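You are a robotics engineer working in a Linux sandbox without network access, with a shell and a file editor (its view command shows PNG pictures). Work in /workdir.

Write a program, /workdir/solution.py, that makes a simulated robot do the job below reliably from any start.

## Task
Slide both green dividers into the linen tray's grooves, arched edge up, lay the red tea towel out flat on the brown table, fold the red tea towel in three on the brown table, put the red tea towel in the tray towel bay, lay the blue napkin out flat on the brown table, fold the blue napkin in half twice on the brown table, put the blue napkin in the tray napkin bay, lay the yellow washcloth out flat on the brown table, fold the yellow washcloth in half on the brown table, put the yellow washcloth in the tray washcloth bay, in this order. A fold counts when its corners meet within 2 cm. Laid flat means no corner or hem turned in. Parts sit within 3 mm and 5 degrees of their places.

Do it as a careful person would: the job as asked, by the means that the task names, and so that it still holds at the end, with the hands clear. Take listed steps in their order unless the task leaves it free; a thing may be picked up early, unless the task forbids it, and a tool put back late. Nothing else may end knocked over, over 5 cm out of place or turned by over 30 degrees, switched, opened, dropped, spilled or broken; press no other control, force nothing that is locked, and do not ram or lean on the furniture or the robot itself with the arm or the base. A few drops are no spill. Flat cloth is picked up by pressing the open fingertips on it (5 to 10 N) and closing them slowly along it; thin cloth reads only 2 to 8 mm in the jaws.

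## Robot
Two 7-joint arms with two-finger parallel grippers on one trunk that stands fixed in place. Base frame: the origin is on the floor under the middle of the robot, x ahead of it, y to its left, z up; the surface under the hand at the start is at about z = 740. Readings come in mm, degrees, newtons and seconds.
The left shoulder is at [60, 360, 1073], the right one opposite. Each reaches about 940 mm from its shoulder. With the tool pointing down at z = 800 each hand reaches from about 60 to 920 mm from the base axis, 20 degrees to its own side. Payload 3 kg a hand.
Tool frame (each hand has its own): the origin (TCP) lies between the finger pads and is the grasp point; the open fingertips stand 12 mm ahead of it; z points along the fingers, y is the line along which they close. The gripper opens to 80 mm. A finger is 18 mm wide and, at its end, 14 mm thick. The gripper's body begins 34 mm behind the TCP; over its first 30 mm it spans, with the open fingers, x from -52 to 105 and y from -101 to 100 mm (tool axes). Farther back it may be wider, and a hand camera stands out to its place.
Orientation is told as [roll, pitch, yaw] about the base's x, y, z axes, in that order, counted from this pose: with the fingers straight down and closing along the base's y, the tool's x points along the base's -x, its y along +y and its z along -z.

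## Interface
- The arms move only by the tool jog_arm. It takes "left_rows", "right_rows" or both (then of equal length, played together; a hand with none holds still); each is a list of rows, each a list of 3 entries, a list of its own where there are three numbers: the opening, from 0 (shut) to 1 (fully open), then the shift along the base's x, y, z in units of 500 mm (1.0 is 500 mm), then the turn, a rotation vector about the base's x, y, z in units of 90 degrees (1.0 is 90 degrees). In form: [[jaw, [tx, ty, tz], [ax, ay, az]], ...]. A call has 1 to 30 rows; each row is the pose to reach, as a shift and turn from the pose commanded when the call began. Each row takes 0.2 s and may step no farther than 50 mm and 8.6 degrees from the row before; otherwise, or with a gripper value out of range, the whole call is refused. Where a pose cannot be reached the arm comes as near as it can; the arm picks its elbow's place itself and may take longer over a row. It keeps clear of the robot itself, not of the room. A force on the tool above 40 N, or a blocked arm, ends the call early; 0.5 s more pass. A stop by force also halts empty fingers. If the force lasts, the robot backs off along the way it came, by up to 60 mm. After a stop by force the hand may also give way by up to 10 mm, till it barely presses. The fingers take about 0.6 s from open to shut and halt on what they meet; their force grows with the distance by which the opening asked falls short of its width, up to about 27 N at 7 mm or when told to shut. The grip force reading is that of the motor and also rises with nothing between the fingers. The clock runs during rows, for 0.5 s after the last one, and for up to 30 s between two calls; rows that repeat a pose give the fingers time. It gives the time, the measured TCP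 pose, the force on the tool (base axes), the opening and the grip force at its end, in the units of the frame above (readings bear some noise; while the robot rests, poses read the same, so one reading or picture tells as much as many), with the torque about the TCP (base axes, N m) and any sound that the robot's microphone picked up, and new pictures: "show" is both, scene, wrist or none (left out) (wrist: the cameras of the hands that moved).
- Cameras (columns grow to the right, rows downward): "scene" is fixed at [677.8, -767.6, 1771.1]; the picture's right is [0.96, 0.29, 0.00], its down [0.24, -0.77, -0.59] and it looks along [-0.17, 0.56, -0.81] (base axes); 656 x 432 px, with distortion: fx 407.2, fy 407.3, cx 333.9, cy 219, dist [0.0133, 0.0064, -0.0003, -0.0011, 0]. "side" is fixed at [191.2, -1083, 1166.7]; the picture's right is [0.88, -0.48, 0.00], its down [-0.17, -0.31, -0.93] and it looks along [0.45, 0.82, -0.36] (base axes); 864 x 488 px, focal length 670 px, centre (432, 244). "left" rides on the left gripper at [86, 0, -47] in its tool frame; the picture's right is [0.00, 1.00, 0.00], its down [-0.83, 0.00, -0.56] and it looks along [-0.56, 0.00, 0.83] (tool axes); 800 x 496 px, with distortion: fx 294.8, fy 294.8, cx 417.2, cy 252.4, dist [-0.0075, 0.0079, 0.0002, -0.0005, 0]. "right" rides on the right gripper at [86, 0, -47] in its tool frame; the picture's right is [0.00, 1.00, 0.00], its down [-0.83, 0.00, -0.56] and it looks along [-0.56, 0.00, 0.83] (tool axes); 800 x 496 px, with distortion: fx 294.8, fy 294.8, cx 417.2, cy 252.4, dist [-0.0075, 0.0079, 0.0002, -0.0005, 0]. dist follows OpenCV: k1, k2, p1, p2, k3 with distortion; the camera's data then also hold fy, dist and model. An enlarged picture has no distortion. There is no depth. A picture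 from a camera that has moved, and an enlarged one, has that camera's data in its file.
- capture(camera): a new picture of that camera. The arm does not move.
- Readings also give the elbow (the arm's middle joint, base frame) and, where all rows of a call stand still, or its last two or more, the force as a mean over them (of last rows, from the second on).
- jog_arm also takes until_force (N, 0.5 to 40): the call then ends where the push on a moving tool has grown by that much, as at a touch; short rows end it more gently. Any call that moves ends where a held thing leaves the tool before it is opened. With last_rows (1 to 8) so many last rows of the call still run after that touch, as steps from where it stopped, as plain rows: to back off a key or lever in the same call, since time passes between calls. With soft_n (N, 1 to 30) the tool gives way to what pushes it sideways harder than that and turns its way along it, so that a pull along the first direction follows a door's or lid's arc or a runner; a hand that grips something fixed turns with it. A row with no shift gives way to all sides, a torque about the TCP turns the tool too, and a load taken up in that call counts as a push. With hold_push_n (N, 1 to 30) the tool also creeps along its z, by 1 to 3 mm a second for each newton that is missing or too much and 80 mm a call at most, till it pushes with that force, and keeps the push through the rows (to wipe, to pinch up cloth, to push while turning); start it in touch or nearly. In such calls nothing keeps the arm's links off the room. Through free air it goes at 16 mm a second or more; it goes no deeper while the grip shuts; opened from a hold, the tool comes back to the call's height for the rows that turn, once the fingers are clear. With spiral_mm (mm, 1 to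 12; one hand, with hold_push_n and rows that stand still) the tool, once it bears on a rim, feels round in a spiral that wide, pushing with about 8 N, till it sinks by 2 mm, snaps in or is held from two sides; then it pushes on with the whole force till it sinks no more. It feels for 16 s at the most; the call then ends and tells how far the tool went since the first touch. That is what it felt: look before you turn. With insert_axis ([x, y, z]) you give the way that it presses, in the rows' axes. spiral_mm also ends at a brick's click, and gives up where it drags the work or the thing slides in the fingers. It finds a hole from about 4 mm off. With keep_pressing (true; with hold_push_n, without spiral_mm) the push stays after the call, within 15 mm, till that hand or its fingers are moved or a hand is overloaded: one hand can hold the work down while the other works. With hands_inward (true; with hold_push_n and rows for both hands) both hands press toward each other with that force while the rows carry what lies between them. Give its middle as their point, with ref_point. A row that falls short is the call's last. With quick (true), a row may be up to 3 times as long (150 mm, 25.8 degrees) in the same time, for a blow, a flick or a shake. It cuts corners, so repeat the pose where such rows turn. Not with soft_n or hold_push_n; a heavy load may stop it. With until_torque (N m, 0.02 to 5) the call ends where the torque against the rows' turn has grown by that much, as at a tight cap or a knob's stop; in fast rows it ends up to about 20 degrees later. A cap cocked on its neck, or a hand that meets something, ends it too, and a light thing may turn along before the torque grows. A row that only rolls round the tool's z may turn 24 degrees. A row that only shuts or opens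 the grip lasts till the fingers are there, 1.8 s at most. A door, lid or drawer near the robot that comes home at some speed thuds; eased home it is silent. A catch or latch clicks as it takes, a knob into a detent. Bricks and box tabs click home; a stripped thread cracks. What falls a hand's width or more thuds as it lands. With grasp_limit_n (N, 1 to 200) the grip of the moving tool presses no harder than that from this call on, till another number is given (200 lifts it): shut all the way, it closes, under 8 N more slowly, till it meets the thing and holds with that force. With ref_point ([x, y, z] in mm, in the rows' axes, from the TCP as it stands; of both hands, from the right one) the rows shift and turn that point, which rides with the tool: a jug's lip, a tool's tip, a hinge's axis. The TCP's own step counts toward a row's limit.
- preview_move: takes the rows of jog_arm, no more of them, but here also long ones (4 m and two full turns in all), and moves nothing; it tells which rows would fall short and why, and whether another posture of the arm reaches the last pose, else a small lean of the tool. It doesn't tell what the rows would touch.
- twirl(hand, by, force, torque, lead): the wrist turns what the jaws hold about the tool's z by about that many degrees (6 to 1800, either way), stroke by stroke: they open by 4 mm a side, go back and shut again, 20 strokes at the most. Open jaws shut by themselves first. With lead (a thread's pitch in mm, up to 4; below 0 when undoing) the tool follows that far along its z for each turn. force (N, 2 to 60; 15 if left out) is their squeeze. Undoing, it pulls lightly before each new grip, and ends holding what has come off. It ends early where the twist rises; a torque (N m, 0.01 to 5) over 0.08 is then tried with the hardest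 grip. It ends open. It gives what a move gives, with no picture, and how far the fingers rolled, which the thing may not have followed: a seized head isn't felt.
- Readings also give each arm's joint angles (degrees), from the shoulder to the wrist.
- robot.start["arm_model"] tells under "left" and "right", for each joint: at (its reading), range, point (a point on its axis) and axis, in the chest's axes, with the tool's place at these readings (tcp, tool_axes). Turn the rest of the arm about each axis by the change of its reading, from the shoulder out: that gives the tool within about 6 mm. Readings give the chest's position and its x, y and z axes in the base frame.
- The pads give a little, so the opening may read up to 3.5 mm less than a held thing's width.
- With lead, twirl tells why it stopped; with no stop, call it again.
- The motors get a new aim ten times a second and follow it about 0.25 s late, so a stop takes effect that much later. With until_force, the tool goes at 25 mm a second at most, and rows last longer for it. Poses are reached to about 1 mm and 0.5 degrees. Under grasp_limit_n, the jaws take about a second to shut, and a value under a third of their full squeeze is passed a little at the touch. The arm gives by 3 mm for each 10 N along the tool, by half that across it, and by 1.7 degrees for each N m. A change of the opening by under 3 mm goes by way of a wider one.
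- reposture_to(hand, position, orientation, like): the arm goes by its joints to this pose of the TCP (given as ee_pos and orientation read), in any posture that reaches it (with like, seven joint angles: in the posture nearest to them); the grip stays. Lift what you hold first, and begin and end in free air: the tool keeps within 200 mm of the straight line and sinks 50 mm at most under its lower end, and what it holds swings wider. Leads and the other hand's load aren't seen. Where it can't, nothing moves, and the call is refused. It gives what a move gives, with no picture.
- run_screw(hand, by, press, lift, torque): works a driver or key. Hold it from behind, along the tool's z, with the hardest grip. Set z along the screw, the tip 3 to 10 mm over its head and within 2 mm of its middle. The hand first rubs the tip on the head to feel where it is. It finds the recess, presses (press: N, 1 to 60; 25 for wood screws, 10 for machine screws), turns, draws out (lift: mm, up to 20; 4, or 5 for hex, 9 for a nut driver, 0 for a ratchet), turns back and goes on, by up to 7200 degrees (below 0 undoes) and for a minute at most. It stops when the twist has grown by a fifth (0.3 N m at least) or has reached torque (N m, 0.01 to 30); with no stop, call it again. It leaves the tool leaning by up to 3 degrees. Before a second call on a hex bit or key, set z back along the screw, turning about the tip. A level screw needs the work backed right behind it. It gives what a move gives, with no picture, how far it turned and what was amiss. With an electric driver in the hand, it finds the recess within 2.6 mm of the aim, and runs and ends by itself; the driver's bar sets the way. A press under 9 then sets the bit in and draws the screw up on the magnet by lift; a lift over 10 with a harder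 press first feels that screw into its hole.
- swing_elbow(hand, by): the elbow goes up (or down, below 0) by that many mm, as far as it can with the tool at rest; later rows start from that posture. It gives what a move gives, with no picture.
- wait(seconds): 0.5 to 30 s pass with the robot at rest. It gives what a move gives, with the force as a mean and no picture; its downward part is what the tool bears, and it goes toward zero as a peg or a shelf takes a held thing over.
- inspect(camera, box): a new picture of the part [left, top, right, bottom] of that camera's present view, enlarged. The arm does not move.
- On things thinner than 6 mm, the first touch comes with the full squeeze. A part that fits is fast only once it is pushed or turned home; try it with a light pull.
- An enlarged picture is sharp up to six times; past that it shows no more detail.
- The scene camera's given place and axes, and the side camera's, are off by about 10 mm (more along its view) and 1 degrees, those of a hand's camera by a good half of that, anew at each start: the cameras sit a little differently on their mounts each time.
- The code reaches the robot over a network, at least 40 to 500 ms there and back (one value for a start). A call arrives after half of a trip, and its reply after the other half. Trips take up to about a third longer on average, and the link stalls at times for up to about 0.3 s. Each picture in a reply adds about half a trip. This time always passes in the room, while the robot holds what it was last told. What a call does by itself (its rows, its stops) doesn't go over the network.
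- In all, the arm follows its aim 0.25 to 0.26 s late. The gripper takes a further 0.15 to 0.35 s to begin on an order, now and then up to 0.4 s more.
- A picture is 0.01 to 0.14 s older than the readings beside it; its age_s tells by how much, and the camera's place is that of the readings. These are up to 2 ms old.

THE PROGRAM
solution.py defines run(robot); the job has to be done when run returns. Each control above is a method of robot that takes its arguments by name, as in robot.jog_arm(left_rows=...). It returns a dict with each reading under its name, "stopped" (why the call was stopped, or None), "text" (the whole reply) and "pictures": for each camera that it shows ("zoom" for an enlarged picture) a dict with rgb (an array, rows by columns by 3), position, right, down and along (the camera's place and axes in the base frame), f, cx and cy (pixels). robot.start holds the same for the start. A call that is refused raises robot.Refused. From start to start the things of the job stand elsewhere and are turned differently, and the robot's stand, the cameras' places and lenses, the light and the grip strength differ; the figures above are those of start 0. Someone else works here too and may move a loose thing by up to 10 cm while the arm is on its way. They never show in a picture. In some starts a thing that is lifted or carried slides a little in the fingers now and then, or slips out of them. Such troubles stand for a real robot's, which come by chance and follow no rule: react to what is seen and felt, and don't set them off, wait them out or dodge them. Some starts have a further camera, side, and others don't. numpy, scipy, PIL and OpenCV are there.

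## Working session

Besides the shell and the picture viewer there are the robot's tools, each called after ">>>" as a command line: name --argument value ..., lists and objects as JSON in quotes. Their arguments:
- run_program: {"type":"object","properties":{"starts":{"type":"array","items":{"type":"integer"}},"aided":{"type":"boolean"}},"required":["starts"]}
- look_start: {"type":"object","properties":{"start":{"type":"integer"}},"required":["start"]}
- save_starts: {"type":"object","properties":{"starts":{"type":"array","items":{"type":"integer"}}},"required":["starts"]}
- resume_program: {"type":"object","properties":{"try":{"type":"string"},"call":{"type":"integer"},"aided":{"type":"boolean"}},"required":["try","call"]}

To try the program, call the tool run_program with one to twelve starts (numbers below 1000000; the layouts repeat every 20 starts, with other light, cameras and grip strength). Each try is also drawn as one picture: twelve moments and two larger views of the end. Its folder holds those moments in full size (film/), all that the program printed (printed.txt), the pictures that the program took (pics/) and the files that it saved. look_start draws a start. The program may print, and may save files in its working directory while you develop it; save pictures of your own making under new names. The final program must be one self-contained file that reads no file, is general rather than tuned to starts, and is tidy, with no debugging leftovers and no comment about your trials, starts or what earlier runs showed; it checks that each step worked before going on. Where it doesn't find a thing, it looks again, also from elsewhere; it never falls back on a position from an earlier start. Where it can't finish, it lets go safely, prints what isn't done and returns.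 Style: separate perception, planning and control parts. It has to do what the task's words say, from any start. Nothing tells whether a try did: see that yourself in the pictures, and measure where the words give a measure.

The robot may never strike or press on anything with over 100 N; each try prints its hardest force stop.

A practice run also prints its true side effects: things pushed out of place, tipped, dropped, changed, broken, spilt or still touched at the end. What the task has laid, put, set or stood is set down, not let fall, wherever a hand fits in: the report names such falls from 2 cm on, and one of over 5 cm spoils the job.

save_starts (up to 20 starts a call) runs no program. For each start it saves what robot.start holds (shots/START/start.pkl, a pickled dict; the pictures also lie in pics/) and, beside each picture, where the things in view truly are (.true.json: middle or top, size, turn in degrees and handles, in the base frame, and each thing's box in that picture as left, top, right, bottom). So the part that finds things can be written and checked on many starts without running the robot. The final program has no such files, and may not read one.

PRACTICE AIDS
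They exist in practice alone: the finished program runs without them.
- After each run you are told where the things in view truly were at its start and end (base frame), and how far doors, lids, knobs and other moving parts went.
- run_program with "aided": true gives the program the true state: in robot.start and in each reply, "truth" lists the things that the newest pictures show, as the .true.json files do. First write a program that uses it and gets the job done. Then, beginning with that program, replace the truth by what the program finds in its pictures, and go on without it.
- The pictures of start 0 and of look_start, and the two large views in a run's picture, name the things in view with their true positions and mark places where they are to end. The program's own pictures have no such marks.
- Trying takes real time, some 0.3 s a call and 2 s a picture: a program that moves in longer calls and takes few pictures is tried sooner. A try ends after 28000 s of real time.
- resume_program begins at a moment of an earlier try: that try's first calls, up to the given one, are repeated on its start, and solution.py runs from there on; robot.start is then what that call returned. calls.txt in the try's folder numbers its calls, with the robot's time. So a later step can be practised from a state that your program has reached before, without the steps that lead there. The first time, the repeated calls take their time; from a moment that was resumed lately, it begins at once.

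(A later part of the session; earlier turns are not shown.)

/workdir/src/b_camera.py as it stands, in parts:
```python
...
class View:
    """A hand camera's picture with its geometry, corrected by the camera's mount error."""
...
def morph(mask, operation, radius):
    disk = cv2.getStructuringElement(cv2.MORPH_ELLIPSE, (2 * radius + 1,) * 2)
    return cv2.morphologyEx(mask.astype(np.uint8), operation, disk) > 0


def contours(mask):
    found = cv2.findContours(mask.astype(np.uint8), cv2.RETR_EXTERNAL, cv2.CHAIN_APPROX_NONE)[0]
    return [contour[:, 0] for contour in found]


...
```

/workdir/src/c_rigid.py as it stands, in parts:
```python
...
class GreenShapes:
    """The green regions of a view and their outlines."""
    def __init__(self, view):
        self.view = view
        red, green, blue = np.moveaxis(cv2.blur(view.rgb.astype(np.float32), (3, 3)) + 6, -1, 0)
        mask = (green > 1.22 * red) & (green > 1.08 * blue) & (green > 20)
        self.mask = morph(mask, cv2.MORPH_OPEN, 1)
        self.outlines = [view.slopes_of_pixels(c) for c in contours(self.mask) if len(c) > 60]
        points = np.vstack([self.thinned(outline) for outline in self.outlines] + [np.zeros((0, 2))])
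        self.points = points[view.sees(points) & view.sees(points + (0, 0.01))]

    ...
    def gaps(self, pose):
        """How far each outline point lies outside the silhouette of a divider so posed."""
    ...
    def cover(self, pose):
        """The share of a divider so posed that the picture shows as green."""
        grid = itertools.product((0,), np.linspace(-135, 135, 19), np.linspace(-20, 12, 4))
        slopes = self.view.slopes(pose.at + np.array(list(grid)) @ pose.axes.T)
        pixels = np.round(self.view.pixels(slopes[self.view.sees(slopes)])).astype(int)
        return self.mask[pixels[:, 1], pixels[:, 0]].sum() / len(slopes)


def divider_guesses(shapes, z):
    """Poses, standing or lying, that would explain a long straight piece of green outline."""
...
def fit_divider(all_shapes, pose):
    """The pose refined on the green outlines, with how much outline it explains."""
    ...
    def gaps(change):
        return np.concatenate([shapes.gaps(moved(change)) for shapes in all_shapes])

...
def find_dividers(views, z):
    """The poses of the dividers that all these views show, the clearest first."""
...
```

```bash
cd /workdir && cat src/g_arms.py src/h_scene.py
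```

```text
# ======================================================================================
# Control: the arms
# ======================================================================================

Step = namedtuple("Step", "at axes opening", defaults=(None, None, None))


def between(a, b, share):
    change = Rotation.from_matrix(b.axes @ a.axes.T).as_rotvec()
    return Pose(a.at + share * (b.at - a.at),
                Rotation.from_rotvec(share * change).as_matrix() @ a.axes)


def raised(pose, by):
    return Pose(pose.at + by * UP, pose.axes)


class Arms:
    """Moves the hands through poses in the base frame and takes their pictures."""

    def __init__(self, robot):
        self.robot, self.reading = robot, robot.start
        self.aim = {hand: self.pose(hand) for hand in HANDS}
        self.opening = {hand: FULL_OPENING for hand in HANDS}
        self.mount = {hand: np.zeros(6) for hand in HANDS}

    def pose(self, hand):
        roll, pitch, yaw = self.reading[hand + "_orientation"]
        return Pose(vec(*self.reading[hand + "_ee_pos"]), tool(yaw, pitch, roll))

    def width(self, hand):
        return self.reading[hand + "_gripper_width"]

    def force(self, hand):
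        return vec(*self.reading[hand + "_contact_force"])

    @staticmethod
    def blend(hand, start, goal, share):
        """The pose part of the way, turning through the wrist's range and not past its stop."""
        spin = twist(hand, goal) - twist(hand, start)
        spin += easy_yaw(hand, goal.at) - easy_yaw(hand, start.at)
        pose = between(start, Pose(goal.at, turn(UP, -spin) @ goal.axes), share)
        return Pose(pose.at, turn(UP, share * spin) @ pose.axes)

    def rows(self, paths, step):
        """For each hand, a pose and an opening per row; the hands pass their steps together."""
        rows = {hand: [(self.aim[hand], self.opening[hand])] for hand in paths}
        for steps in zip(*paths.values()):
            legs, count = {}, 1
            for hand, (at, axes, opening) in zip(paths, (Step(*s) for s in steps)):
                start, before = rows[hand][-1]
                goal = Pose(start.at if at is None else at, start.axes if axes is None else axes)
                swing = 20 * angle_of(self.blend(hand, start, goal, 0.05).axes @ start.axes.T)
                count = max(count, math.ceil(size(goal.at - start.at) / step), math.ceil(swing / 8.3))
                legs[hand] = (start, goal, before if opening is None else opening)
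            for hand, (start, goal, opening) in legs.items():
                rows[hand] += [(self.blend(hand, start, goal, k / count), opening)
                               for k in range(1, count + 1)]
        return {hand: hand_rows[1:] for hand, hand_rows in rows.items()}

    def move(self, paths, step=48, hold=0, **options):
        """Runs each hand's list of steps; False if the robot ended the move early."""
        rows = {hand: r + r[-1:] * hold for hand, r in self.rows(paths, step).items()}
        for first in range(0, max(map(len, rows.values())), 30):
            orders = {}
            for hand in rows:
                base, part = self.aim[hand], rows[hand][first:first + 30]
                orders[hand + "_rows"] = [
                    [opening / FULL_OPENING, ((pose.at - base.at) / 500).tolist(),
                     (Rotation.from_matrix(pose.axes @ base.axes.T).as_rotvec(True) / 90).tolist()]
                    for pose, opening in part]
                self.aim[hand], self.opening[hand] = part[-1]
            self.reading = self.robot.jog_arm(**orders, **options)
            yielding = "hold_push_n" in options or "soft_n" in options
            astray = any(size(self.pose(hand).at - self.aim[hand].at) > 9 for hand in rows)
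            failed = bool(self.reading["stopped"]) or astray and not yielding
            if failed:
                break
        for hand in rows:
            # Rows count from the commanded pose, which the robot does not tell: estimate it.
            self.aim[hand] = between(self.aim[hand], self.pose(hand), 1 if failed or yielding else 0.6)
        return not failed

    def go(self, hand, pose=None, opening=None, **options):
        return self.move({hand: [Step(*(pose or (None, None)), opening)]}, **options)

    def rise(self, hands, by, **options):
        return self.move({hand: [raised(self.aim[hand], by)] for hand in hands}, **options)

    def settle(self, hand, pose, within=0.8):
        """Repeats an order till the hand stands where it is wanted."""
        for _ in range(4):
            now = self.pose(hand)
            if size(now.at - pose.at) < within and angle_of(now.axes @ pose.axes.T) < 0.4 * within:
                break
            self.go(hand, pose, hold=1)

    def push_down(self, hand, force, rows, **options):
        """Lets the hand sink till it bears on something with this force."""
        return self.go(hand, hold=rows, hold_push_n=force, insert_axis=[0, 0, -1], **options)

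    def picture(self, hand, box=None):
        reply = (self.robot.inspect(camera=hand, box=box) if box
                 else self.robot.capture(camera=hand))
        return next(iter(reply["pictures"].values()))

    def view(self, hand, zoom=None):
        """The hand camera's present view; with zoom, the half width of a box about its middle."""
        box = None
        if zoom:
            camera = self.robot.start["pictures"][hand]
            x, y, half = camera["cx"], camera["cy"], zoom * camera["f"]
            bottom = min(y + 0.62 * half, y + 0.37 * camera["f"])
            box = [int(x - half), max(int(bottom - 1.24 * half), 0), int(x + half), int(bottom)]
        return View(self.picture(hand, box), self.mount[hand])

    def view_from(self, hand, pose, zoom=None):
        self.go(hand, pose, FULL_OPENING, hold=2)
        return self.view(hand, zoom)


# ======================================================================================
# Control: looking round
# ======================================================================================

HOME = {"left": Pose(vec(380, 430, 1080), tool()), "right": Pose(vec(380, -430, 1080), tool())}
SURVEY_AT = {"left": vec(540, 250, NOMINAL_TABLE), "right": vec(600, -400, NOMINAL_TABLE)}
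SURVEY_VIEWS = ((330, -45, 30), (330, -35, 0), (330, 35, 0), (330, 45, 30), (450, 0, 25))


class Scene:
    """What has been measured of the table and the tray."""

    def __init__(self, arms):
        self.arms = arms
        self.table_z = self.near_x = self.wall_y = self.tray = self.rest_y = None
        self.first_views = {}

    def survey(self):
        """Calibrates both hand cameras on their halves of the table, and measures the table."""
        pictures = {hand: [] for hand in HANDS}
        for shift in (0, -60):
            for height, yaw, pitch in SURVEY_VIEWS:
                self.arms.move({hand: [viewpoint(SURVEY_AT[hand] + (shift, 0, 0), height, sign * yaw, pitch)]
                                for hand, sign in zip(HANDS, (-1, 1))}, hold=2, show="wrist")
                for hand in HANDS:
                    pictures[hand].append(self.arms.reading["pictures"].get(hand)
                                          or self.arms.picture(hand))
            results = {hand: calibrate(pictures[hand], SURVEY_AT[hand]) for hand in HANDS}
            if all(mount is not None for mount, _ in results.values()):
                break
        else:
            raise Unfinished("the hand cameras found too little to calibrate on")
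        for hand in HANDS:
            self.arms.mount[hand] = results[hand][0]
            self.first_views[hand] = View(pictures[hand][-1], results[hand][0])
        view = self.first_views["left"]
        self.table_z = table_height(results["left"][1])
        self.near_x = table_edge(view, self.table_z, 0, (180, 420), (-100, 500))
        self.wall_y = table_edge(view, self.table_z, 1, (500, 780), (self.near_x + 20, self.near_x + 400))
        self.find_tray(self.first_views["right"])

    def find_tray(self, view=None):
        """Searches the right half of the table for the tray, from several places if need be."""
        rim_z = self.table_z + TRAY_RIM
        for shift in ((0, 0), (0, -120), (-100, 0), (0, 140)):
            if view is None:
                pose = overhead("right", SURVEY_AT["right"] + (*shift, 0), 450, 0, 25)
                view = self.arms.view_from("right", pose)
            tray = fit_tray(view, rim_z, search_tray(view, rim_z))
            if tray and self.tray:
                self.tray = Tray(tray.middle, tray.angle + 180 * (tray.along @ self.tray.along < 0))
            elif tray:
                self.tray = orient_tray(view, self.table_z + TRAY_FLOOR, tray)
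            if tray:
                return
            view = None
        raise Unfinished("the tray was not found")

    def view_tray(self, spot_of, height, zoom):
        """A view from above a spot of the tray, on which the tray's pose is measured anew."""
        rim_z = self.table_z + TRAY_RIM
        for _ in range(3):
            facing = 180 + (self.tray.angle + 90) % 180 - 90
            pose = overhead("right", lifted(spot_of(self.tray), rim_z), height, facing)
            view = self.arms.view_from("right", pose, zoom)
            tray = fit_tray(view, rim_z, self.tray)
            if tray:
                self.tray = tray
                return view
            self.find_tray()
        raise Unfinished("the tray could not be measured")
```

```bash
cd /workdir && cat src/i_dividers.py src/z_job.py; cat dev/build.sh dev/debug.py dev/keys.py dev/x1.py
```

```text
# ======================================================================================
# Control: the dividers
# ======================================================================================

class DividerFitter:
    """Takes the dividers from wherever they are and slides them into the grooves."""

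    HEIGHT, ZOOM = 260, 0.72

    def __init__(self, arms, scene):
        self.arms, self.scene = arms, scene
        self.floor_z = scene.table_z + TRAY_FLOOR
        self.rim_z = scene.table_z + TRAY_RIM
        self.carry_z = self.rim_z + 35
        self.clear_spot = vec(scene.near_x + 160, -20)
        self.filled = []
        self.hints = list(GreenShapes(scene.first_views["right"]).patches(self.rim_z))

    def fit_both(self):
        for side in (1, -1):
            for _ in range(9):
                self.scene.view_tray(lambda tray: tray.groove(side), self.HEIGHT, self.ZOOM)
                held = self.take(self.find_loose())
                if held and self.insert(held, side) and self.check_seated(side):
                    break
            else:
                raise Unfinished("a divider would not go into its groove")

    # Looking.

    def measure(self, spot, angle, view=None):
        """The dividers near a spot, from a view straight down and one from the side."""
        target, yaw = lifted(spot, self.rim_z), 90 + angle % 180
        view = view or self.arms.view_from("right", overhead("right", target, self.HEIGHT, yaw), self.ZOOM)
        slanted = [viewpoint(target, self.HEIGHT, yaw + flip, pitch) for flip in (0, 180) for pitch in (10, 54)]
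        slanted = min(slanted, key=lambda pose: (not feasible("right", pose), reach_margin("right", pose) < 40))
        return find_dividers([view, self.arms.view_from("right", slanted, self.ZOOM)], self.rim_z - 10)

    def is_loose(self, divider):
        return not any(is_seated(divider, self.scene.tray, side, self.floor_z) for side in self.filled)

    def loose_patches(self, view):
        tray = self.scene.tray
        return [(spot, angle) for spot, angle in GreenShapes(view).patches(self.rim_z)
                if size(spot - view.at[:2]) < 420
                and not any(size(spot - tray.groove(side)) < 20
                            and abs(toward(angle) @ tray.along) < 0.06 for side in self.filled)]

    def find_loose(self):
        """The pose of a divider that is in no groove yet; a standing one if there is one."""
        places = [spot for spot, _ in self.hints[:1]]
        places += [self.clear_spot + (220, -120), self.scene.tray.middle, self.clear_spot]
        for place in places:
            view = self.arms.view_from("right", overhead("right", lifted(place, self.rim_z), 330, 180))
            for spot, angle in sorted(self.loose_patches(view), key=lambda patch: patch[0][0]):
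                found = [divider for divider in self.measure(spot, angle) if self.is_loose(divider)]
                if found:
                    found.sort(key=lambda d: (not is_standing(d), size(d.at[:2] - spot)))
                    self.hints = [(d.at[:2], heading(d.axes[:, 1])) for d in found]
                    if self.scene.rest_y is None:
                        self.scene.rest_y = rest_border(found)
                    return found[0]
        raise Unfinished("a divider was not found")

    def check_seated(self, side):
        view = self.scene.view_tray(lambda tray: tray.groove(side), self.HEIGHT, self.ZOOM)
        tray = self.scene.tray
        found = self.measure(tray.groove(side), tray.angle + 90, view)
        if any(is_seated(divider, tray, side, self.floor_z) for divider in found):
            self.filled.append(side)
            self.hints = self.hints[1:]
            return True
        self.hints.insert(0, (tray.groove(side), tray.angle + 90))
        return False

    # Handling.

    def grip(self, hand, grasp, divider, opening):
        """Closes a hand on the divider; gives the divider's pose in the tool's frame, or None."""
        arms = self.arms
        arms.move({hand: [raised(grasp, 110), Step(*raised(grasp, 45), opening)]}, hold=1)
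        arms.settle(hand, raised(grasp, 45), within=1.5)
        if arms.go(hand, grasp, step=6, hold=1, until_force=8) or size(arms.pose(hand).at - grasp.at) < 5:
            arms.go(hand, opening=0, hold=2)
            if arms.width(hand) > 6:
                return held_pose(arms.pose(hand), divider, arms.width(hand))
        self.let_go(hand, opening)
        return None

    def let_go(self, hand, opening):
        self.arms.go(hand, opening=opening, hold=1)
        self.arms.rise([hand], 90)

    def lift(self, hand, divider):
        """Raises the held divider clear of rest and tray; False if it slipped out."""
        foot_z = (divider.at + divider_corners() @ divider.axes.T)[:, 2].min()
        self.arms.rise([hand], max(self.carry_z - foot_z, 20), step=20, hold=1)
        return self.still_held(hand)

    def still_held(self, hand):
        if self.arms.width(hand) > 6:
            return True
        self.hints.insert(0, (self.arms.pose(hand).at[:2], 90))
        self.arms.rise([hand], 60)
        return False

    def take(self, divider):
        """Gets a divider upright into the right hand, or at least one step nearer to that."""
        table_z = self.scene.table_z
        if is_standing(divider):
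            held = self.grip("right", top_grasp(divider), divider, 30)
            return held if held and self.lift("right", divider) else None
        if abs(divider.axes[2, 0]) > 0.99 and size(divider.at[:2] - self.clear_spot) < 40:
            grasp = end_grasp(divider, table_z)
            if feasible("left", grasp) and grasp.axes[0, 1] > 0.7:
                return self.hand_over(divider, grasp)
        grasp = crosswise_grasp(divider, table_z)
        goal = divider_on_table(divider, self.clear_spot, table_z)
        grasp = min((grasp, flipped(grasp)), key=lambda pose: max(
            abs(twist("right", pose)), abs(twist("right", compose(goal, compose(inverse(divider), pose))))))
        held = self.grip("right", grasp, divider, 76)
        if held and self.lift("right", divider):
            self.set_down(held)
        return None

    def set_down(self, held):
        """Puts the right hand's divider on the bare table, to be measured and taken anew."""
        arms = self.arms
        goal = divider_on_table(compose(arms.pose("right"), held), self.clear_spot, self.scene.table_z)
        pose = compose(goal, inverse(held))
        arms.move({"right": [raised(pose, 90), raised(pose, 20)]})
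        if self.still_held("right"):
            arms.push_down("right", 5, 8)
            self.let_go("right", min(arms.width("right") + 30, FULL_OPENING))
            self.hints.insert(0, (self.clear_spot, 90))

    def hand_over(self, divider, grasp):
        """The left hand stands a flat divider up in the air, and the right takes it from above."""
        arms = self.arms
        arms.go("right", Pose(lifted(self.clear_spot + (60, -300), self.rim_z + 250), tool(90)))
        held, taken = self.grip("left", grasp, divider, 76), None
        if held and self.lift("left", divider):
            offer = Pose(lifted(self.clear_spot + (110, 92), self.scene.table_z + 150), tool(-90, 0, 90))
            arms.move({"left": [Step(offer.at + (-60, 0, 20)), offer]}, hold=1)
            if self.still_held("left"):
                upright = compose(arms.pose("left"), held)
                take = top_grasp(upright, shifts=(40,))
                taken = self.grip("right", take, upright, 40)
                if not taken:
                    arms.go("right", HOME["right"])
                    arms.move({"left": [Step(offer.at + (-60, 0, 20), grasp.axes), raised(grasp, 15)]})
                    arms.push_down("left", 5, 8)
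                arms.go("left", opening=FULL_OPENING, hold=1)
                arms.go("left", Pose(arms.aim["left"].at - 70 * arms.aim["left"].axes[:, 2], None))
        arms.move({"left": [raised(arms.aim["left"], 80), HOME["left"]]})
        return taken

    def insert(self, held, side):
        """Sets the divider's right end into its groove, levels it and lets it slide home."""
        arms, tray = self.arms, self.scene.tray
        sense = np.sign(compose(arms.pose("right"), held).axes[1, 1])

        def hand_at(shift, foot, tilt):
            return compose(divider_over_groove(tray, side, sense, shift, self.rim_z + foot, tilt),
                           inverse(held))

        arms.move({"right": [hand_at(2, self.carry_z - self.rim_z, 0), hand_at(2, 14, 3)]}, hold=1)
        if not self.still_held("right"):
            return False
        arms.settle("right", hand_at(2, 14, 3))
        arms.move({"right": [hand_at(2, 2, 3), hand_at(-1, 2, 3), hand_at(-1, -2, 1.5), hand_at(-0.5, -6, 0)]},
                  step=3, soft_n=4)
        arms.push_down("right", 9, 12, soft_n=3)
        if not self.still_held("right"):
            return False
        if arms.pose("right").at[2] - hand_at(0, self.floor_z - self.rim_z, 0).at[2] < 12:
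            self.let_go("right", 30)
            return True
        arms.rise(["right"], 70, step=15)
        self.set_down(held)
        return False


def run(robot):
    arms = Arms(robot)
    scene = Scene(arms)
    scene.survey()
    arms.go("left", HOME["left"])
    DividerFitter(arms, scene).fit_both()
#!/bin/bash
# build.sh [experiment file]: dev build with logging
cd /workdir; cat src/*.py dev/keys.py dev/debug.py $@ > solution.py; python3 -m py_compile solution.py && python3 -m pyflakes solution.py 2>/dev/null | head -20
# ---- dev harness
import pickle, sys, traceback, os
np.set_printoptions(precision=1,suppress=True,linewidth=200)
_LOG=[]
def log(*a):
    if not _LOG: _LOG.append(open('log.txt','w'))
    print(*a,file=_LOG[0],flush=True)
class Spy:
    def __init__(s,r): s.r=r; s.start=r.start; s.Refused=r.Refused; s.n=0; s.T={}
    def __getattr__(s,name):
        def f(**kw):
            r=getattr(s.r,name)(**kw); s.n+=1
            for t in r.get('truth') or []: s.T[t['name']]=t
            who=[]; fr=sys._getframe(1)
            while fr and len(who)<2:
                c=fr.f_code.co_name
                if c not in ('move','go','rise','view','picture','view_from','f','<listcomp>','<dictcomp>') and not c.startswith('_'): who.append(c)
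                fr=fr.f_back
            if 'left_ee_pos' in r:
                hs=[h for h in HANDS if h+'_rows' in kw] or HANDS
                log(f"[{s.n}] {'<'.join(who)} t={r['t']:.1f}",*[k[:4] for k in kw if 'rows' not in k],('STOP '+r['stopped'][8:75]) if r['stopped'] else '',*[f"{h[0]}:{r[h+'_ee_pos']}{r[h+'_orientation']} F{np.array(r[h+'_contact_force'])} w{r[h+'_gripper_width']}".replace(', ',',') for h in hs],*[(k+str(r[k]))[:150] for k in r if 'reach' in k or 'sound' in k or 'short' in k])
            else: log(f"[{s.n}] {name} {'<'.join(who)}")
            return r
        return f
def which(robot):
    return min(KEYS,key=lambda k:size(vec(*KEYS[k])-robot.start['right_ee_pos'][:2]))
def wrap(owner,name,after):
    g=owner[name] if isinstance(owner,dict) else getattr(owner,name)
    def _w(*a,**k):
        r=g(*a,**k); after(r,*a,**k); return r
    if isinstance(owner,dict): owner[name]=_w
    else: setattr(owner,name,_w)
SPY=[]
def dump(name,x): pickle.dump(x,open(f'{name}{SPY[0].n:03d}.pkl','wb'))
def _fd(r,views,z):
    for p in r: log('    DIV',p.at,'yaw %.1f'%((heading(p.axes[:,1]))%180-90),'arch',p.axes[:,2]*57.3)
    dump('div',[v.__dict__ for v in views])
wrap(globals(),'find_dividers',_fd)
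wrap(globals(),'fit_tray',lambda r,*a: log('    TRAY',r and (r.middle,round(r.angle,2))))
_run=run
def run(robot):
    s=Spy(robot); SPY.append(s)
    try: EXP(s,which(robot)) if 'EXP' in globals() else _run(s)
    except Exception: log(traceback.format_exc()); print(traceback.format_exc()[-300:])
KEYS={0: (525, -180), 1: (478, -216), 2: (470, -249), 3: (536, -213), 4: (522, -206), 5: (550, -297), 6: (629, -230), 7: (615, -296), 8: (564, -305), 9: (498, -179), 10: (511, -266), 11: (559, -203), 12: (603, -265), 13: (614, -231), 14: (658, -238), 15: (625, -206), 16: (514, -193), 17: (597, -324), 18: (495, -273), 19: (501, -213)}
def EXP(robot,key):
    drop={1:(0,0.0),3:(1,0.0),11:(0,0.5),12:(1,0.5),14:(0,0.9),15:(1,0.85),17:(1,0.3)}.get(key); n=[0]
    ins=DividerFitter.insert
    def insert(s,held,side):
        if drop and n[0]==drop[0]:
            a=s.arms; p=a.aim['right']; g=lifted(s.scene.tray.groove(side),p.at[2])
            a.go('right',Pose(p.at+drop[1]*(g-p.at),p.axes)); log('DROP'); a.go('right',opening=25); a.go('right',opening=0,hold=2)
            n[0]+=1; return s.still_held('right')
        n[0]+=1; return ins(s,held,side)
    DividerFitter.insert=insert
    _run(robot)
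```

```bash
cd /workdir && ls runs/008_start7 && cut -c1-210 runs/008_start7/log.txt | sed -n 20,120p
```

```text
calls.txt
div014.pkl
div029.pkl
div037.pkl
div041.pkl
div063.pkl
div069.pkl
div073.pkl
div077.pkl
div083.pkl
div087.pkl
div093.pkl
film
film.png
log.txt
pics
printed.txt
solution.py
[16] grip<take t=40.5 unti  r:[791.9,-138.9,778.9][0.2,-0.6,97.2] F[0.7 0.9 0.2] w30.6
[17] grip<take t=42.1  r:[791.9,-138.8,778.8][0.2,-0.6,97.2] F[-0.4  0.  -0.1] w9.7
[18] lift<take t=43.7  r:[791.0,-139.7,857.2][0.2,-0.6,97.2] F[-0.4 -0.5 -0.6] w9.7
[19] insert<insert t=46.3  r:[722.4,-479.3,835.9][0.0,-2.9,89.9] F[ 0.6 -0.5 -0.9] w9.7
[20] settle<insert t=47.4  r:[722.7,-480.5,834.8][0.0,-2.9,89.9] F[ 0.4 -0.2 -0.1] w9.7
[21] settle<insert t=48.4  r:[723.8,-480.5,834.4][0.0,-2.9,89.9] F[ 0.3  0.  -1.1] w9.7
[22] insert<insert t=51.0 soft  r:[723.5,-481.5,813.9][-0.3,-0.2,90.1] F[-0.5 -0.3 -0.7] w9.7
[23] push_down<insert t=54.2 hold inse soft  r:[723.9,-481.6,782.0][-0.5,-0.5,90.0] F[-1.2 -0.1  7. ] w9.7
[24] let_go<insert t=56.0  r:[723.9,-481.4,782.0][-0.5,-0.5,90.0] F[ 0.4  0.  -0.1] w29.8
[25] let_go<insert t=57.0  r:[724.8,-480.4,866.7][0.0,-0.4,90.0] F[ 0.4  0.3 -0.2] w29.8
[26] view_tray<check_seated t=60.4  r:[683.6,-479.2,957.7][0.3,32.0,-180.0] F[ 0.5 -0.5 -0.3] w79.9
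[27] inspect view_tray<check_seated
    TRAY (array([ 625.8, -479.4]), np.float64(0.0))
[28] measure<check_seated t=62.2  r:[761.7,-478.1,983.5][0.1,10.1,-179.9] F[ 0.4 -0.8 -0.4] w79.9
[29] inspect measure<check_seated
[30] view_tray<fit_both t=64.7  r:[684.5,-478.8,959.5][-0.1,32.0,-179.8] F[-0.4 -0.3  0.1] w79.9
[31] inspect view_tray<fit_both
    TRAY (array([ 625.6, -479.8]), np.float64(-0.0))
[32] find_loose<fit_both t=66.2  r:[685.8,-480.8,1029.4][0.0,32.1,-179.9] F[-0.7  0.   0.1] w79.9
[33] capture find_loose<fit_both
[34] measure<find_loose t=67.8  r:[685.5,-479.4,959.1][0.1,32.1,-179.9] F[-0.3 -0.9 -0.6] w79.9
[35] inspect measure<find_loose
[36] measure<find_loose t=69.5  r:[765.0,-479.9,984.3][-0.1,10.1,-180.0] F[-0.9 -0.5  0.4] w79.9
[37] inspect measure<find_loose
[38] measure<find_loose t=73.2  r:[799.4,-156.3,960.1][-0.1,32.0,-173.4] F[-0.9 -0.1 -0.4] w79.9
[39] inspect measure<find_loose
[40] measure<find_loose t=75.3  r:[732.1,-163.2,949.0][0.0,54.0,-173.1] F[-0.1 -0.2 -0.2] w79.9
[41] inspect measure<find_loose
    DIV [ 839.7 -132.3  769.4] yaw 7.2 arch [-0.5 -0.8 57.3]
[42] grip<take t=80.5  r:[844.0,-177.4,830.3][-2.9,-11.0,97.1] F[ 0.3  1.  -0.4] w29.6
[43] settle<grip t=81.6  r:[845.0,-177.1,829.5][-3.0,-10.5,97.2] F[-0.3  0.4  0.8] w29.6
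[44] grip<take t=84.2 unti  r:[845.7,-177.4,783.3][-3.0,-10.5,97.2] F[0.2 0.3 0.2] w29.6
[45] grip<take t=85.8  r:[845.8,-177.5,783.4][-3.0,-11.0,97.1] F[ 1.  -0.1  0.2] w9.5
[46] lift<take t=87.4  r:[845.3,-177.3,861.9][-2.9,-10.9,97.2] F[ 0.9 -0.3 -0.4] w9.5
[47] insert<insert t=90.0  r:[724.8,-525.8,837.9][-0.1,-13.0,90.0] F[-0.5  0.2  3.1] w9.5
[48] settle<insert t=91.0  r:[723.6,-525.6,838.1][-0.2,-13.0,90.0] F[ 0.4 -0.6  3. ] w9.5
[49] insert<insert t=93.3 soft  r:[723.5,-525.5,837.5][-0.7,-11.0,90.1] F[ 0.8 -3.  18.6] w9.7
[50] push_down<insert t=96.6 hold inse soft  r:[722.3,-524.4,837.8][-0.4,-10.8,90.1] F[ 1.1 -1.9  7.9] w10.0
[51] insert<insert t=98.2  r:[720.4,-522.7,902.7][0.1,-10.3,90.4] F[-0.9 -0.7 -0.3] w10.0
[52] set_down<insert t=101.5  r:[454.1,-67.1,800.5][0.3,-10.2,90.4] F[ 0.   0.4 -1.4] w10.0
[53] push_down<set_down t=104.0 hold inse  r:[454.3,-67.9,783.2][0.3,-10.1,90.3] F[0.  1.  0.2] w10.0
[54] let_go<set_down t=105.3  r:[454.4,-67.9,783.2][0.4,-10.2,89.8] F[ 0.2 -0.8 -0.9] w39.5
[55] let_go<set_down t=106.4  r:[454.9,-67.7,872.7][0.3,-10.2,89.8] F[-0.1 -0.3 -1.3] w39.5
[56] view_tray<fit_both t=109.8  r:[684.6,-478.7,960.0][-0.3,32.1,179.8] F[ 0.5  0.4 -0.1] w79.4
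[57] inspect view_tray<fit_both
    TRAY (array([ 625.4, -478.9]), np.float64(0.03))
[58] find_loose<fit_both t=113.3  r:[419.0,-19.3,1031.1][-0.1,31.9,-179.8] F[-0.2  0.3 -0.2] w79.4
[59] capture find_loose<fit_both
[60] measure<find_loose t=114.9  r:[416.0,-21.9,961.2][0.4,32.0,-179.5] F[ 0.5 -0.6  1.2] w79.4
[61] inspect measure<find_loose
[62] measure<find_loose t=116.6  r:[493.9,-21.3,982.7][0.1,9.8,-179.8] F[ 0.7  0.6 -0.1] w79.4
[63] inspect measure<find_loose
[64] find_loose<fit_both t=119.8  r:[639.5,-141.0,1028.0][0.0,32.0,-179.9] F[-0.3 -0.1 -0.8] w79.4
[65] capture find_loose<fit_both
[66] measure<find_loose t=122.2  r:[412.8,-66.1,959.4][0.1,31.9,-177.4] F[-0.2 -0.2  0.6] w79.4
[67] inspect measure<find_loose
[68] measure<find_loose t=123.9  r:[489.2,-62.6,985.2][-0.1,10.1,-177.1] F[ 0.   0.2 -1.1] w79.4
[69] inspect measure<find_loose
[70] measure<find_loose t=127.1  r:[439.3,-72.8,960.0][-0.3,32.1,-179.7] F[0.2 0.6 0.1] w79.4
[71] inspect measure<find_loose
[72] measure<find_loose t=128.8  r:[517.6,-72.6,982.0][0.1,10.0,179.8] F[-0.7  0.5  0.2] w79.4
[73] inspect measure<find_loose
[74] measure<find_loose t=133.0  r:[683.6,-443.7,961.4][0.0,32.0,-179.9] F[ 0.1 -0.2  0.2] w79.4
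[75] inspect measure<find_loose
[76] measure<find_loose t=134.7  r:[762.5,-444.9,984.9][-0.1,9.9,180.0] F[0.1 0.  0.3] w79.4
[77] inspect measure<find_loose
[78] find_loose<fit_both t=138.4  r:[590.3,-476.7,1031.8][0.4,31.9,-179.5] F[-1.1 -0.8  0. ] w79.4
[79] capture find_loose<fit_both
[80] measure<find_loose t=141.4  r:[426.1,-97.3,956.5][0.0,32.4,179.8] F[ 0.1 -0.5 -0.7] w79.4
[81] inspect measure<find_loose
[82] measure<find_loose t=143.2  r:[503.2,-96.6,985.2][0.1,9.8,-179.8] F[-0.1  1.6 -0.3] w79.4
[83] inspect measure<find_loose
[84] measure<find_loose t=147.4  r:[683.0,-479.0,958.3][-0.2,32.2,180.0] F[ 0.  -0.6 -0.7] w79.4
[85] inspect measure<find_loose
[86] measure<find_loose t=149.1  r:[762.0,-479.3,985.7][0.1,9.8,-179.9] F[-0.7 -0.4 -0.3] w79.4
[87] inspect measure<find_loose
[88] find_loose<fit_both t=153.5  r:[421.3,-23.2,1032.0][-0.3,32.0,179.7] F[0.6 0.  1.4] w79.4
[89] capture find_loose<fit_both
[90] measure<find_loose t=155.0  r:[415.1,-20.3,958.9][0.3,32.0,180.0] F[-0.3 -0.2 -0.1] w79.4
[91] inspect measure<find_loose
[92] measure<find_loose t=156.8  r:[493.3,-22.0,983.7][-0.2,10.0,179.8] F[ 0.3  0.3 -0.4] w79.4
[93] inspect measure<find_loose
Traceback (most recent call last):
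  File "solution.py", line 1010, in run
    try: EXP(s,which(robot)) if 'EXP' in globals() else _run(s)
         ~~~^^^^^^^^^^^^^^^^
  File "solution.py", line 1022, in EXP
    _run(robot)
    ~~~~^^^^^^^
  File "solution.py", line 966, in run
    DividerFitter(arms, scene).fit_both()
    ~~~~~~~~~~~~~~~~~~~~~~~~~~~~~~~~~~~^^
  File "solution.py", line 800, in fit_both
    held = self.take(self.find_loose())
                     ~~~~~~~~~~~~~~~^^
  File "solution.py", line 840, in find_loose
    raise Unfinished("a divider was not found")
<run_path>.Unfinished: a divider was not found
```

```bash
cd /workdir && cat > dev/dv.py <<'EOF'
import sys,pickle,glob
src=''.join(open(f).read() for f in sorted(glob.glob('/workdir/src/*.py')))
exec(src)
np.set_printoptions(precision=2,suppress=True,linewidth=200)
def load(f):
    vs=[]
    for d in pickle.load(open(f,'rb')):
        v=View.__new__(View); v.__dict__.update(d); vs.append(v)
    return vs
EOF
cat > /tmp/a.py <<'EOF'
exec(open('/workdir/dev/dv.py').read())
ims=[]
for f in ['runs/008_start7/div029.pkl','runs/008_start7/div063.pkl']:
    vs=load(f)
    sh=[GreenShapes(v) for v in vs]
    print([len(s.points) for s in sh],[len(s.outlines) for s in sh])
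    for g in divider_guesses(sh[0],775):
        p,sup=fit_divider(sh,g)
        print(p.at,p.axes[:,2],round(sup),[round(s.cover(p),2) for s in sh],[(abs(s.gaps(p))<1.2).sum() for s in sh])
    for v,s in zip(vs,sh):
        im=v.rgb.copy()
        for c in contours(s.mask): im[c[:,1],c[:,0]]=(255,0,255)
        ims.append(im)
im=np.vstack([np.hstack(ims[:2]),np.hstack(ims[2:])])
cv2.imwrite('v/a.png',cv2.resize(im[...,::-1],None,fx=0.8,fy=0.8))
EOF
python3 /tmp/a.py
```

```text
[199, 165] [2, 1]
[ 723.88 -480.34  772.85] [ 0.03 -0.    1.  ] 0 [np.float64(1.0), np.float64(0.41)] [np.int64(155), np.int64(158)]
[ 723.54 -488.23  772.19] [-0.03  0.01 -1.  ] 0 [np.float64(0.99), np.float64(0.46)] [np.int64(151), np.int64(116)]
[ 702.2  -478.68  779.21] [-1.    0.    0.02] 0 [np.float64(0.25), np.float64(0.25)] [np.int64(105), np.int64(29)]
[ 701.76 -495.83  750.99] [ 1.   -0.   -0.02] 0 [np.float64(0.0), np.float64(0.25)] [np.int64(56), np.int64(60)]
[ 723.88 -480.34  772.85] [ 0.03 -0.    1.  ] 0 [np.float64(1.0), np.float64(0.41)] [np.int64(155), np.int64(158)]
[ 723.54 -488.23  772.19] [-0.03  0.01 -1.  ] 0 [np.float64(0.99), np.float64(0.46)] [np.int64(151), np.int64(116)]
[ 745.14 -480.53  779.91] [ 1.   -0.    0.05] 0 [np.float64(0.25), np.float64(0.22)] [np.int64(106), np.int64(30)]
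[ 740.02 -478.4   816.3 ] [-0.63  0.   -0.77] 0 [np.float64(0.0), np.float64(0.28)] [np.int64(75), np.int64(121)]
[174, 266] [1, 1]
[454.39 -22.3  764.39] [ 0.01 -0.02  1.  ] 0 [np.float64(1.0), np.float64(0.67)] [np.int64(149), np.int64(162)]
[454.84 -12.87 765.46] [-0.    0.01 -1.  ] 0 [np.float64(0.99), np.float64(0.68)] [np.int64(107), np.int64(113)]
[466.74 -34.78 811.74] [ 0.48 -0.01  0.88] 0 [np.float64(0.24), np.float64(0.89)] [np.int64(80), np.int64(98)]
[466.22 -18.1  785.96] [-0.52 -0.   -0.85] 0 [np.float64(0.05), np.float64(0.8)] [np.int64(69), np.int64(118)]
[454.39 -22.3  764.39] [ 0.01 -0.02  1.  ] 0 [np.float64(1.0), np.float64(0.67)] [np.int64(149), np.int64(162)]
[454.84 -12.87 765.46] [-0.    0.01 -1.  ] 0 [np.float64(0.99), np.float64(0.68)] [np.int64(107), np.int64(113)]
[422.76 -25.26 773.02] [-1.    0.    0.06] 0 [np.float64(0.0), np.float64(0.21)] [np.int64(70), np.int64(49)]
[447.24 -21.5  764.79] [ 0.28 -0.01  0.96] 0 [np.float64(0.25), np.float64(0.62)] [np.int64(72), np.int64(107)]
```

View /workdir/v/a.png

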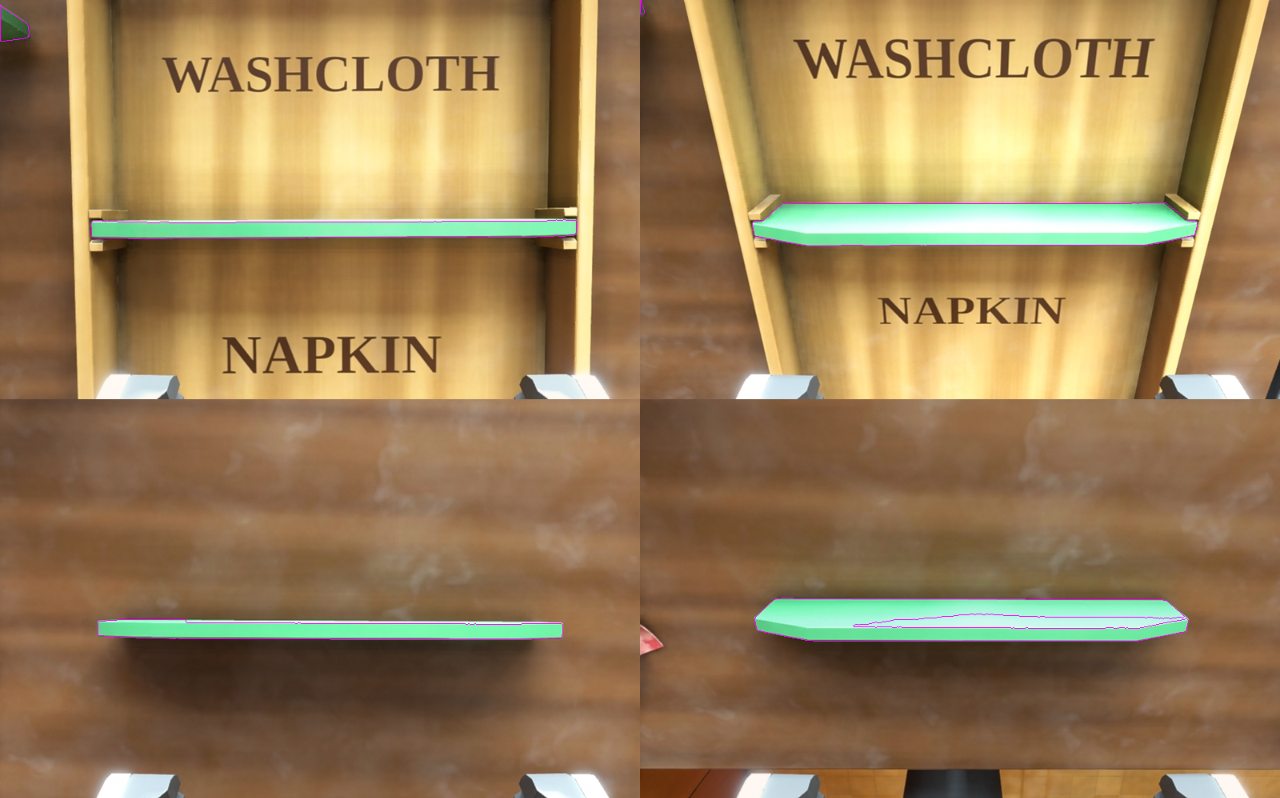

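```bash
cd /workdir && cat > /tmp/a.py <<'EOF'
exec(open('/workdir/dev/dv.py').read())
vs=load('runs/008_start7/div029.pkl'); im=vs[1].rgb
for y in range(250,312,4): print(y,[tuple(int(c) for c in im[y,x]) for x in (200,300,400,450,500,600)])
print([tuple(int(c) for c in im[y,450]) for y in range(180,250,10)])
EOF
python3 /tmp/a.py; grep -n "DIV\|STOP\|DROP\|still\|set_down\|check_se" runs/008_start8/log.txt | cut -c1-200 | head -70
```

```text
250 [(132, 112, 59), (176, 155, 90), (199, 180, 120), (215, 200, 140), (186, 165, 103), (189, 173, 116)]
254 [(123, 162, 109), (152, 209, 142), (171, 227, 173), (181, 232, 180), (149, 222, 155), (138, 212, 144)]
258 [(109, 219, 157), (126, 249, 183), (154, 255, 210), (161, 255, 215), (134, 255, 193), (118, 247, 175)]
262 [(121, 240, 172), (148, 255, 199), (174, 255, 224), (181, 255, 230), (157, 255, 210), (142, 255, 197)]
266 [(134, 252, 187), (166, 255, 214), (190, 254, 235), (198, 255, 240), (176, 254, 227), (160, 255, 214)]
270 [(144, 254, 197), (178, 255, 225), (205, 254, 243), (214, 254, 247), (197, 255, 240), (177, 254, 226)]
274 [(164, 255, 217), (195, 255, 240), (228, 255, 253), (233, 254, 253), (222, 254, 251), (204, 255, 245)]
278 [(181, 254, 231), (216, 255, 249), (244, 254, 254), (250, 255, 255), (243, 255, 255), (231, 255, 254)]
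282 [(204, 255, 245), (232, 255, 254), (254, 254, 254), (255, 255, 255), (255, 255, 255), (249, 255, 254)]
286 [(215, 255, 250), (240, 255, 255), (255, 255, 254), (255, 255, 254), (254, 254, 254), (254, 254, 254)]
290 [(163, 247, 201), (236, 255, 251), (237, 255, 249), (239, 255, 248), (232, 255, 245), (228, 255, 243)]
294 [(112, 232, 156), (107, 243, 166), (141, 255, 190), (150, 255, 196), (147, 255, 194), (148, 254, 195)]
298 [(111, 229, 155), (107, 241, 163), (136, 255, 186), (146, 255, 191), (144, 255, 193), (147, 255, 194)]
302 [(112, 229, 155), (108, 240, 163), (134, 253, 185), (145, 254, 192), (143, 254, 189), (146, 255, 191)]
306 [(65, 76, 37), (110, 184, 121), (119, 178, 121), (122, 172, 120), (114, 160, 113), (114, 161, 108)]
310 [(93, 69, 37), (128, 95, 53), (134, 99, 53), (146, 112, 63), (134, 101, 55), (133, 102, 56)]
[(255, 249, 178), (255, 252, 179), (255, 246, 172), (254, 242, 161), (255, 242, 163), (247, 233, 153), (232, 217, 143)]
17:    DIV [ 616.5 -162.3  772.1] yaw 19.7 arch [ 0.2 -0.6 57.3]
18:    DIV [ 661.6 -144.7  772. ] yaw 19.9 arch [-0.5  0.3 57.3]
33:[29] view_tray<check_seated t=62.3  r:[683.9,-482.9,959.3][0.3,32.1,179.9] F[-0.6  0.4 -0.4] w80.3
34:[30] inspect view_tray<check_seated
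36:[31] measure<check_seated t=63.9  r:[760.5,-481.9,983.1][-0.2,10.3,-179.7] F[-0.2  0.4 -1.1] w80.3
37:[32] inspect measure<check_seated
38:    DIV [ 723.9 -474.9  772.5] yaw 0.0 arch [ -0.9   0.1 -57.3]
48:    DIV [ 661.1 -145.7  771.6] yaw 19.8 arch [ 0.5  0.  57.3]
55:[47] insert<insert t=86.7 STOP in row 10 (right hand): the force on the tool passed its limit at 4 r:[723.3,-482.6,836.9][0.0,-2.5,89.7] F[-0.4  0.1  0.4] w9.6
63:[55] set_down<insert t=101.3  r:[457.8,-19.1,792.8][0.0,0.0,89.9] F[ 0.8  0.4 -1.2] w9.6
64:[56] push_down<set_down t=103.7 hold inse  r:[457.9,-19.1,776.6][0.0,-0.5,89.8] F[-0.2 -0.8  3.9] w9.6
65:[57] let_go<set_down t=105.0  r:[458.0,-19.0,775.4][0.2,0.2,89.8] F[ 0.7 -0.6 -0.4] w39.6
66:[58] let_go<set_down t=106.0  r:[455.9,-17.9,864.3][0.2,0.1,89.9] F[ 0.3 -1.1 -0.5] w39.6
76:    DIV [458.4 -18.1 764.7] yaw -0.2 arch [-0.4 -0.  57.3]
88:[78] set_down<insert t=143.0  r:[458.7,-19.0,792.0][0.1,-0.3,90.2] F[-0.8 -0.4 -0.6] w9.4
89:[79] push_down<set_down t=145.3 hold inse  r:[458.7,-18.9,776.4][0.1,-0.2,90.2] F[ 0.5 -0.6 -0.6] w9.4
90:[80] let_go<set_down t=146.5  r:[458.7,-19.0,776.5][0.1,-0.2,90.2] F[0.2 1.1 0.1] w39.7
91:[81] let_go<set_down t=147.4  r:[456.5,-17.7,867.0][0.1,-0.1,90.1] F[ 0.6  0.5 -0.4] w39.7
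107:    DIV [458.8 -21.  764.8] yaw 0.2 arch [-0.2 -0.  57.3]
119:[105] set_down<insert t=197.4  r:[458.2,-23.5,794.5][0.2,0.2,90.0] F[ 0.2  0.4 -0.3] w9.7
120:[106] push_down<set_down t=199.8 hold inse  r:[458.1,-23.6,779.2][0.3,0.2,90.0] F[ 0.4 -0.3 -0.6] w9.7
121:[107] let_go<set_down t=201.2  r:[458.0,-23.6,779.2][0.3,0.2,90.0] F[ 0.3 -0.9 -0.5] w39.6
122:[108] let_go<set_down t=202.2  r:[454.7,-22.4,870.3][0.2,0.1,90.0] F[ 0.7 -0.4 -1. ] w39.6
138:    DIV [458.5 -21.5 765.4] yaw 0.0 arch [-0.2  0.  57.3]
152:[134] set_down<insert t=255.4  r:[455.5,-23.5,793.8][0.0,0.1,89.8] F[ 0.3 -0.7 -0.4] w9.7
153:[135] push_down<set_down t=257.8 hold inse  r:[456.3,-24.0,777.7][0.0,0.2,89.8] F[-0.6  0.3 -0.2] w9.7
154:[136] let_go<set_down t=259.2  r:[456.1,-23.6,777.7][0.0,0.2,89.8] F[ 0.8 -0.3  0.2] w39.7
155:[137] let_go<set_down t=260.2  r:[455.9,-25.5,870.2][-0.1,0.0,89.9] F[0.1 0.5 0.2] w39.7
171:    DIV [455.8 -24.  764.5] yaw -0.1 arch [-0.4  0.1 57.3]
183:[161] set_down<insert t=309.7  r:[460.0,-20.0,791.8][0.0,0.1,90.2] F[-0.8 -0.7 -0.2] w9.5
184:[162] push_down<set_down t=312.0 hold inse  r:[460.5,-19.7,776.0][0.0,0.1,90.1] F[ 0.2  0.8 -0.7] w9.5
185:[163] let_go<set_down t=313.4  r:[460.5,-19.7,776.1][0.0,0.1,90.1] F[ 0.  -0.4  0.2] w39.6
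186:[164] let_go<set_down t=314.3  r:[461.8,-15.9,866.4][-0.1,0.0,90.2] F[ 0.1 -0.4  0.3] w39.6
196:    DIV [461.4 -20.4 764.8] yaw 0.6 arch [-0.3  0.1 57.3]
207:[183] set_down<insert t=350.9  r:[458.4,-22.2,790.1][0.1,0.2,90.3] F[-1.  -0.1 -0.6] w9.9
208:[184] push_down<set_down t=353.3 hold inse  r:[459.1,-21.8,774.7][0.1,0.2,90.3] F[-0.1 -0.3 -0.9] w9.9
209:[185] let_go<set_down t=354.6  r:[459.2,-21.8,774.7][0.1,0.2,90.4] F[-0.2 -0.4  0. ] w39.4
210:[186] let_go<set_down t=355.6  r:[460.7,-22.0,865.3][0.1,0.1,90.4] F[ 0.6  1.4 -0.8] w39.4
226:    DIV [459.4 -20.3 764.3] yaw 0.4 arch [-0.5 -0.1 57.3]
238:[210] set_down<insert t=404.5  r:[457.7,-17.1,794.6][0.1,0.1,89.7] F[-0.8 -0.1 -0.7] w9.7
239:[211] push_down<set_down t=406.9 hold inse  r:[458.3,-16.6,778.9][0.1,0.1,89.7] F[ 0.5  0.4 -0.8] w9.7
240:[212] let_go<set_down t=408.4  r:[458.3,-16.6,779.0][0.1,0.1,89.7] F[ 0.1  0.1 -0.8] w39.8
241:[213] let_go<set_down t=409.4  r:[458.0,-18.2,869.1][0.1,0.0,89.7] F[-0.2  0.2 -0.4] w39.8
251:    DIV [458.6 -18.8 764.7] yaw -0.3 arch [-0.4 -0.  57.3]
263:[233] set_down<insert t=445.9  r:[457.6,-22.8,792.1][0.1,0.1,90.0] F[ 0.7 -0.2 -0.9] w9.6
264:[234] push_down<set_down t=448.3 hold inse  r:[458.2,-23.6,776.2][0.1,0.2,90.0] F[-0.3  0.  -1.5] w9.6
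265:[235] let_go<set_down t=449.8  r:[458.2,-23.5,776.2][0.1,0.2,90.0] F[-0.5  0.7  0.1] w39.8
266:[236] let_go<set_down t=450.8  r:[458.6,-22.8,865.3][0.0,0.1,90.1] F[ 0.7  0.7 -1.1] w39.8
```

```bash
cd /workdir && python3 - <<'EOF'
import re
s=open('src/c_rigid.py').read()
s=s.replace('''        mask = (green > 1.22 * red) & (green > 1.08 * blue) & (green > 20)
        self.mask = morph(mask, cv2.MORPH_OPEN, 1)
''','''        mask = morph((green > 1.22 * red) & (green > 1.08 * blue) & (green > 20), cv2.MORPH_OPEN, 1)
        glaring = (green > 225) & (green >= red) & (blue > red - 6) & (green > blue - 3)
        self.mask = morph(mask | glaring & morph(mask, cv2.MORPH_DILATE, 18), cv2.MORPH_OPEN, 1)
''')
open('src/c_rigid.py','w').write(s)
EOF
cat > /tmp/a.py <<'EOF'
exec(open('/workdir/dev/dv.py').read())
for d in sorted(glob.glob('runs/008_start*')):
    out=[]
    for f in sorted(glob.glob(d+'/div*.pkl'))[:5]:
        r=find_dividers(load(f),775)
        out.append(f[-7:-4]+':'+' '.join('(%.1f %.1f %.1f a%.2f)'%(*p.at,p.axes[2,2]) for p in r))
    print(d[9:],*out)
EOF
time python3 /tmp/a.py
```

```text
start0 014:(779.2 -140.9 771.5 a1.00) (827.7 -140.1 771.5 a1.00) 030:(723.4 -479.5 774.7 a1.00) 038:(723.5 -479.2 774.5 a1.00) 042:(827.7 -141.3 771.8 a1.00) 058:(527.7 -478.6 774.8 a1.00)
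start1 014:(699.9 -148.8 770.0 a1.00) (652.6 -155.9 770.1 a1.00) 030:(617.1 -162.3 754.3 a-0.45) (699.2 -148.5 769.8 a1.00) 048:(723.8 -480.3 773.1 a1.00) 056:(616.3 -162.2 753.7 a-0.45) 072:(608.6 -162.8 744.2 a0.02)
start11 014:(762.3 -142.2 770.1 a1.00) (807.9 -129.4 769.6 a1.00) 030:(772.3 -287.0 778.0 a-0.18) 043:(772.3 -287.3 778.0 a-0.17) 056:(772.5 -287.3 777.9 a-0.17) 073:(459.9 -18.5 743.5 a-0.00)
start12 014:(698.1 -158.2 770.3 a1.00) (649.3 -157.3 770.6 a1.00) 028:(724.5 -479.9 773.5 a1.00) 036:(697.6 -158.4 770.4 a1.00) 053:(612.0 -303.8 805.9 a0.96) 069:(528.7 -480.6 773.6 a1.00)
start14 014:(714.8 -88.3 771.7 a1.00) (762.2 -75.7 771.4 a1.00) 031:(682.3 -400.3 794.1 a0.99) 046:(674.6 -431.2 774.2 a1.00) 054:(762.6 -76.9 771.2 a1.00) 073:(478.5 -431.3 774.3 a1.00)
start15 014:(717.9 -132.9 770.4 a1.00) (765.6 -137.3 770.7 a1.00) 033:(722.2 -481.9 773.6 a1.00) 041:(722.0 -480.7 773.3 a1.00) 045:(761.9 -136.6 770.8 a1.00) 062:(564.0 -436.0 794.7 a0.99)
start17 014:(808.1 -157.3 767.4 a1.00) (759.9 -162.0 771.5 a-1.00) 028:(721.6 -480.4 771.5 a1.00) 036:(721.6 -480.8 771.9 a1.00) 040:(759.1 -152.9 767.9 a1.00) 056:(690.2 -234.5 791.9 a0.98)
start19 014:(712.7 -118.3 769.9 a1.00) (755.6 -139.3 768.9 a1.00) 029:(721.0 -479.3 772.0 a1.00) 037:(720.9 -479.3 771.8 a1.00) 041:(755.2 -138.7 769.5 a1.00) 065:(453.7 -17.6 763.6 a1.00)
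start3 014:(644.5 -118.2 771.3 a1.00) (693.3 -118.5 770.8 a1.00) 036:(455.7 -21.4 766.5 a1.00) 049:(455.6 -22.3 766.3 a1.00) 069:(455.6 -21.4 766.4 a1.00) 083:(723.6 -481.1 774.9 a1.00)
start7 014:(790.8 -138.3 769.9 a1.00) (838.3 -131.6 769.6 a1.00) 029:(723.8 -480.3 772.7 a1.00) 037:(723.7 -480.2 772.4 a1.00) 041:(839.7 -132.3 769.4 a1.00) 063:(454.4 -21.5 764.4 a1.00)
start8 014:(616.5 -162.3 772.1 a1.00) (661.6 -144.7 772.0 a1.00) 032:(723.9 -474.9 772.5 a-1.00) 040:(661.1 -145.7 771.6 a1.00) 066:(458.4 -18.1 764.7 a1.00) 093:(458.8 -21.0 764.8 a1.00)
start9 014:(698.3 -126.1 770.8 a1.00) (743.4 -142.4 770.0 a1.00) 029:(721.4 -480.8 773.5 a1.00) 037:(721.7 -480.6 773.6 a1.00) 041:(742.0 -142.5 770.5 a1.00) 057:(525.4 -480.8 773.5 a1.00)
real	1m13.290s
user	1m13.121s
sys	0m0.340s
```

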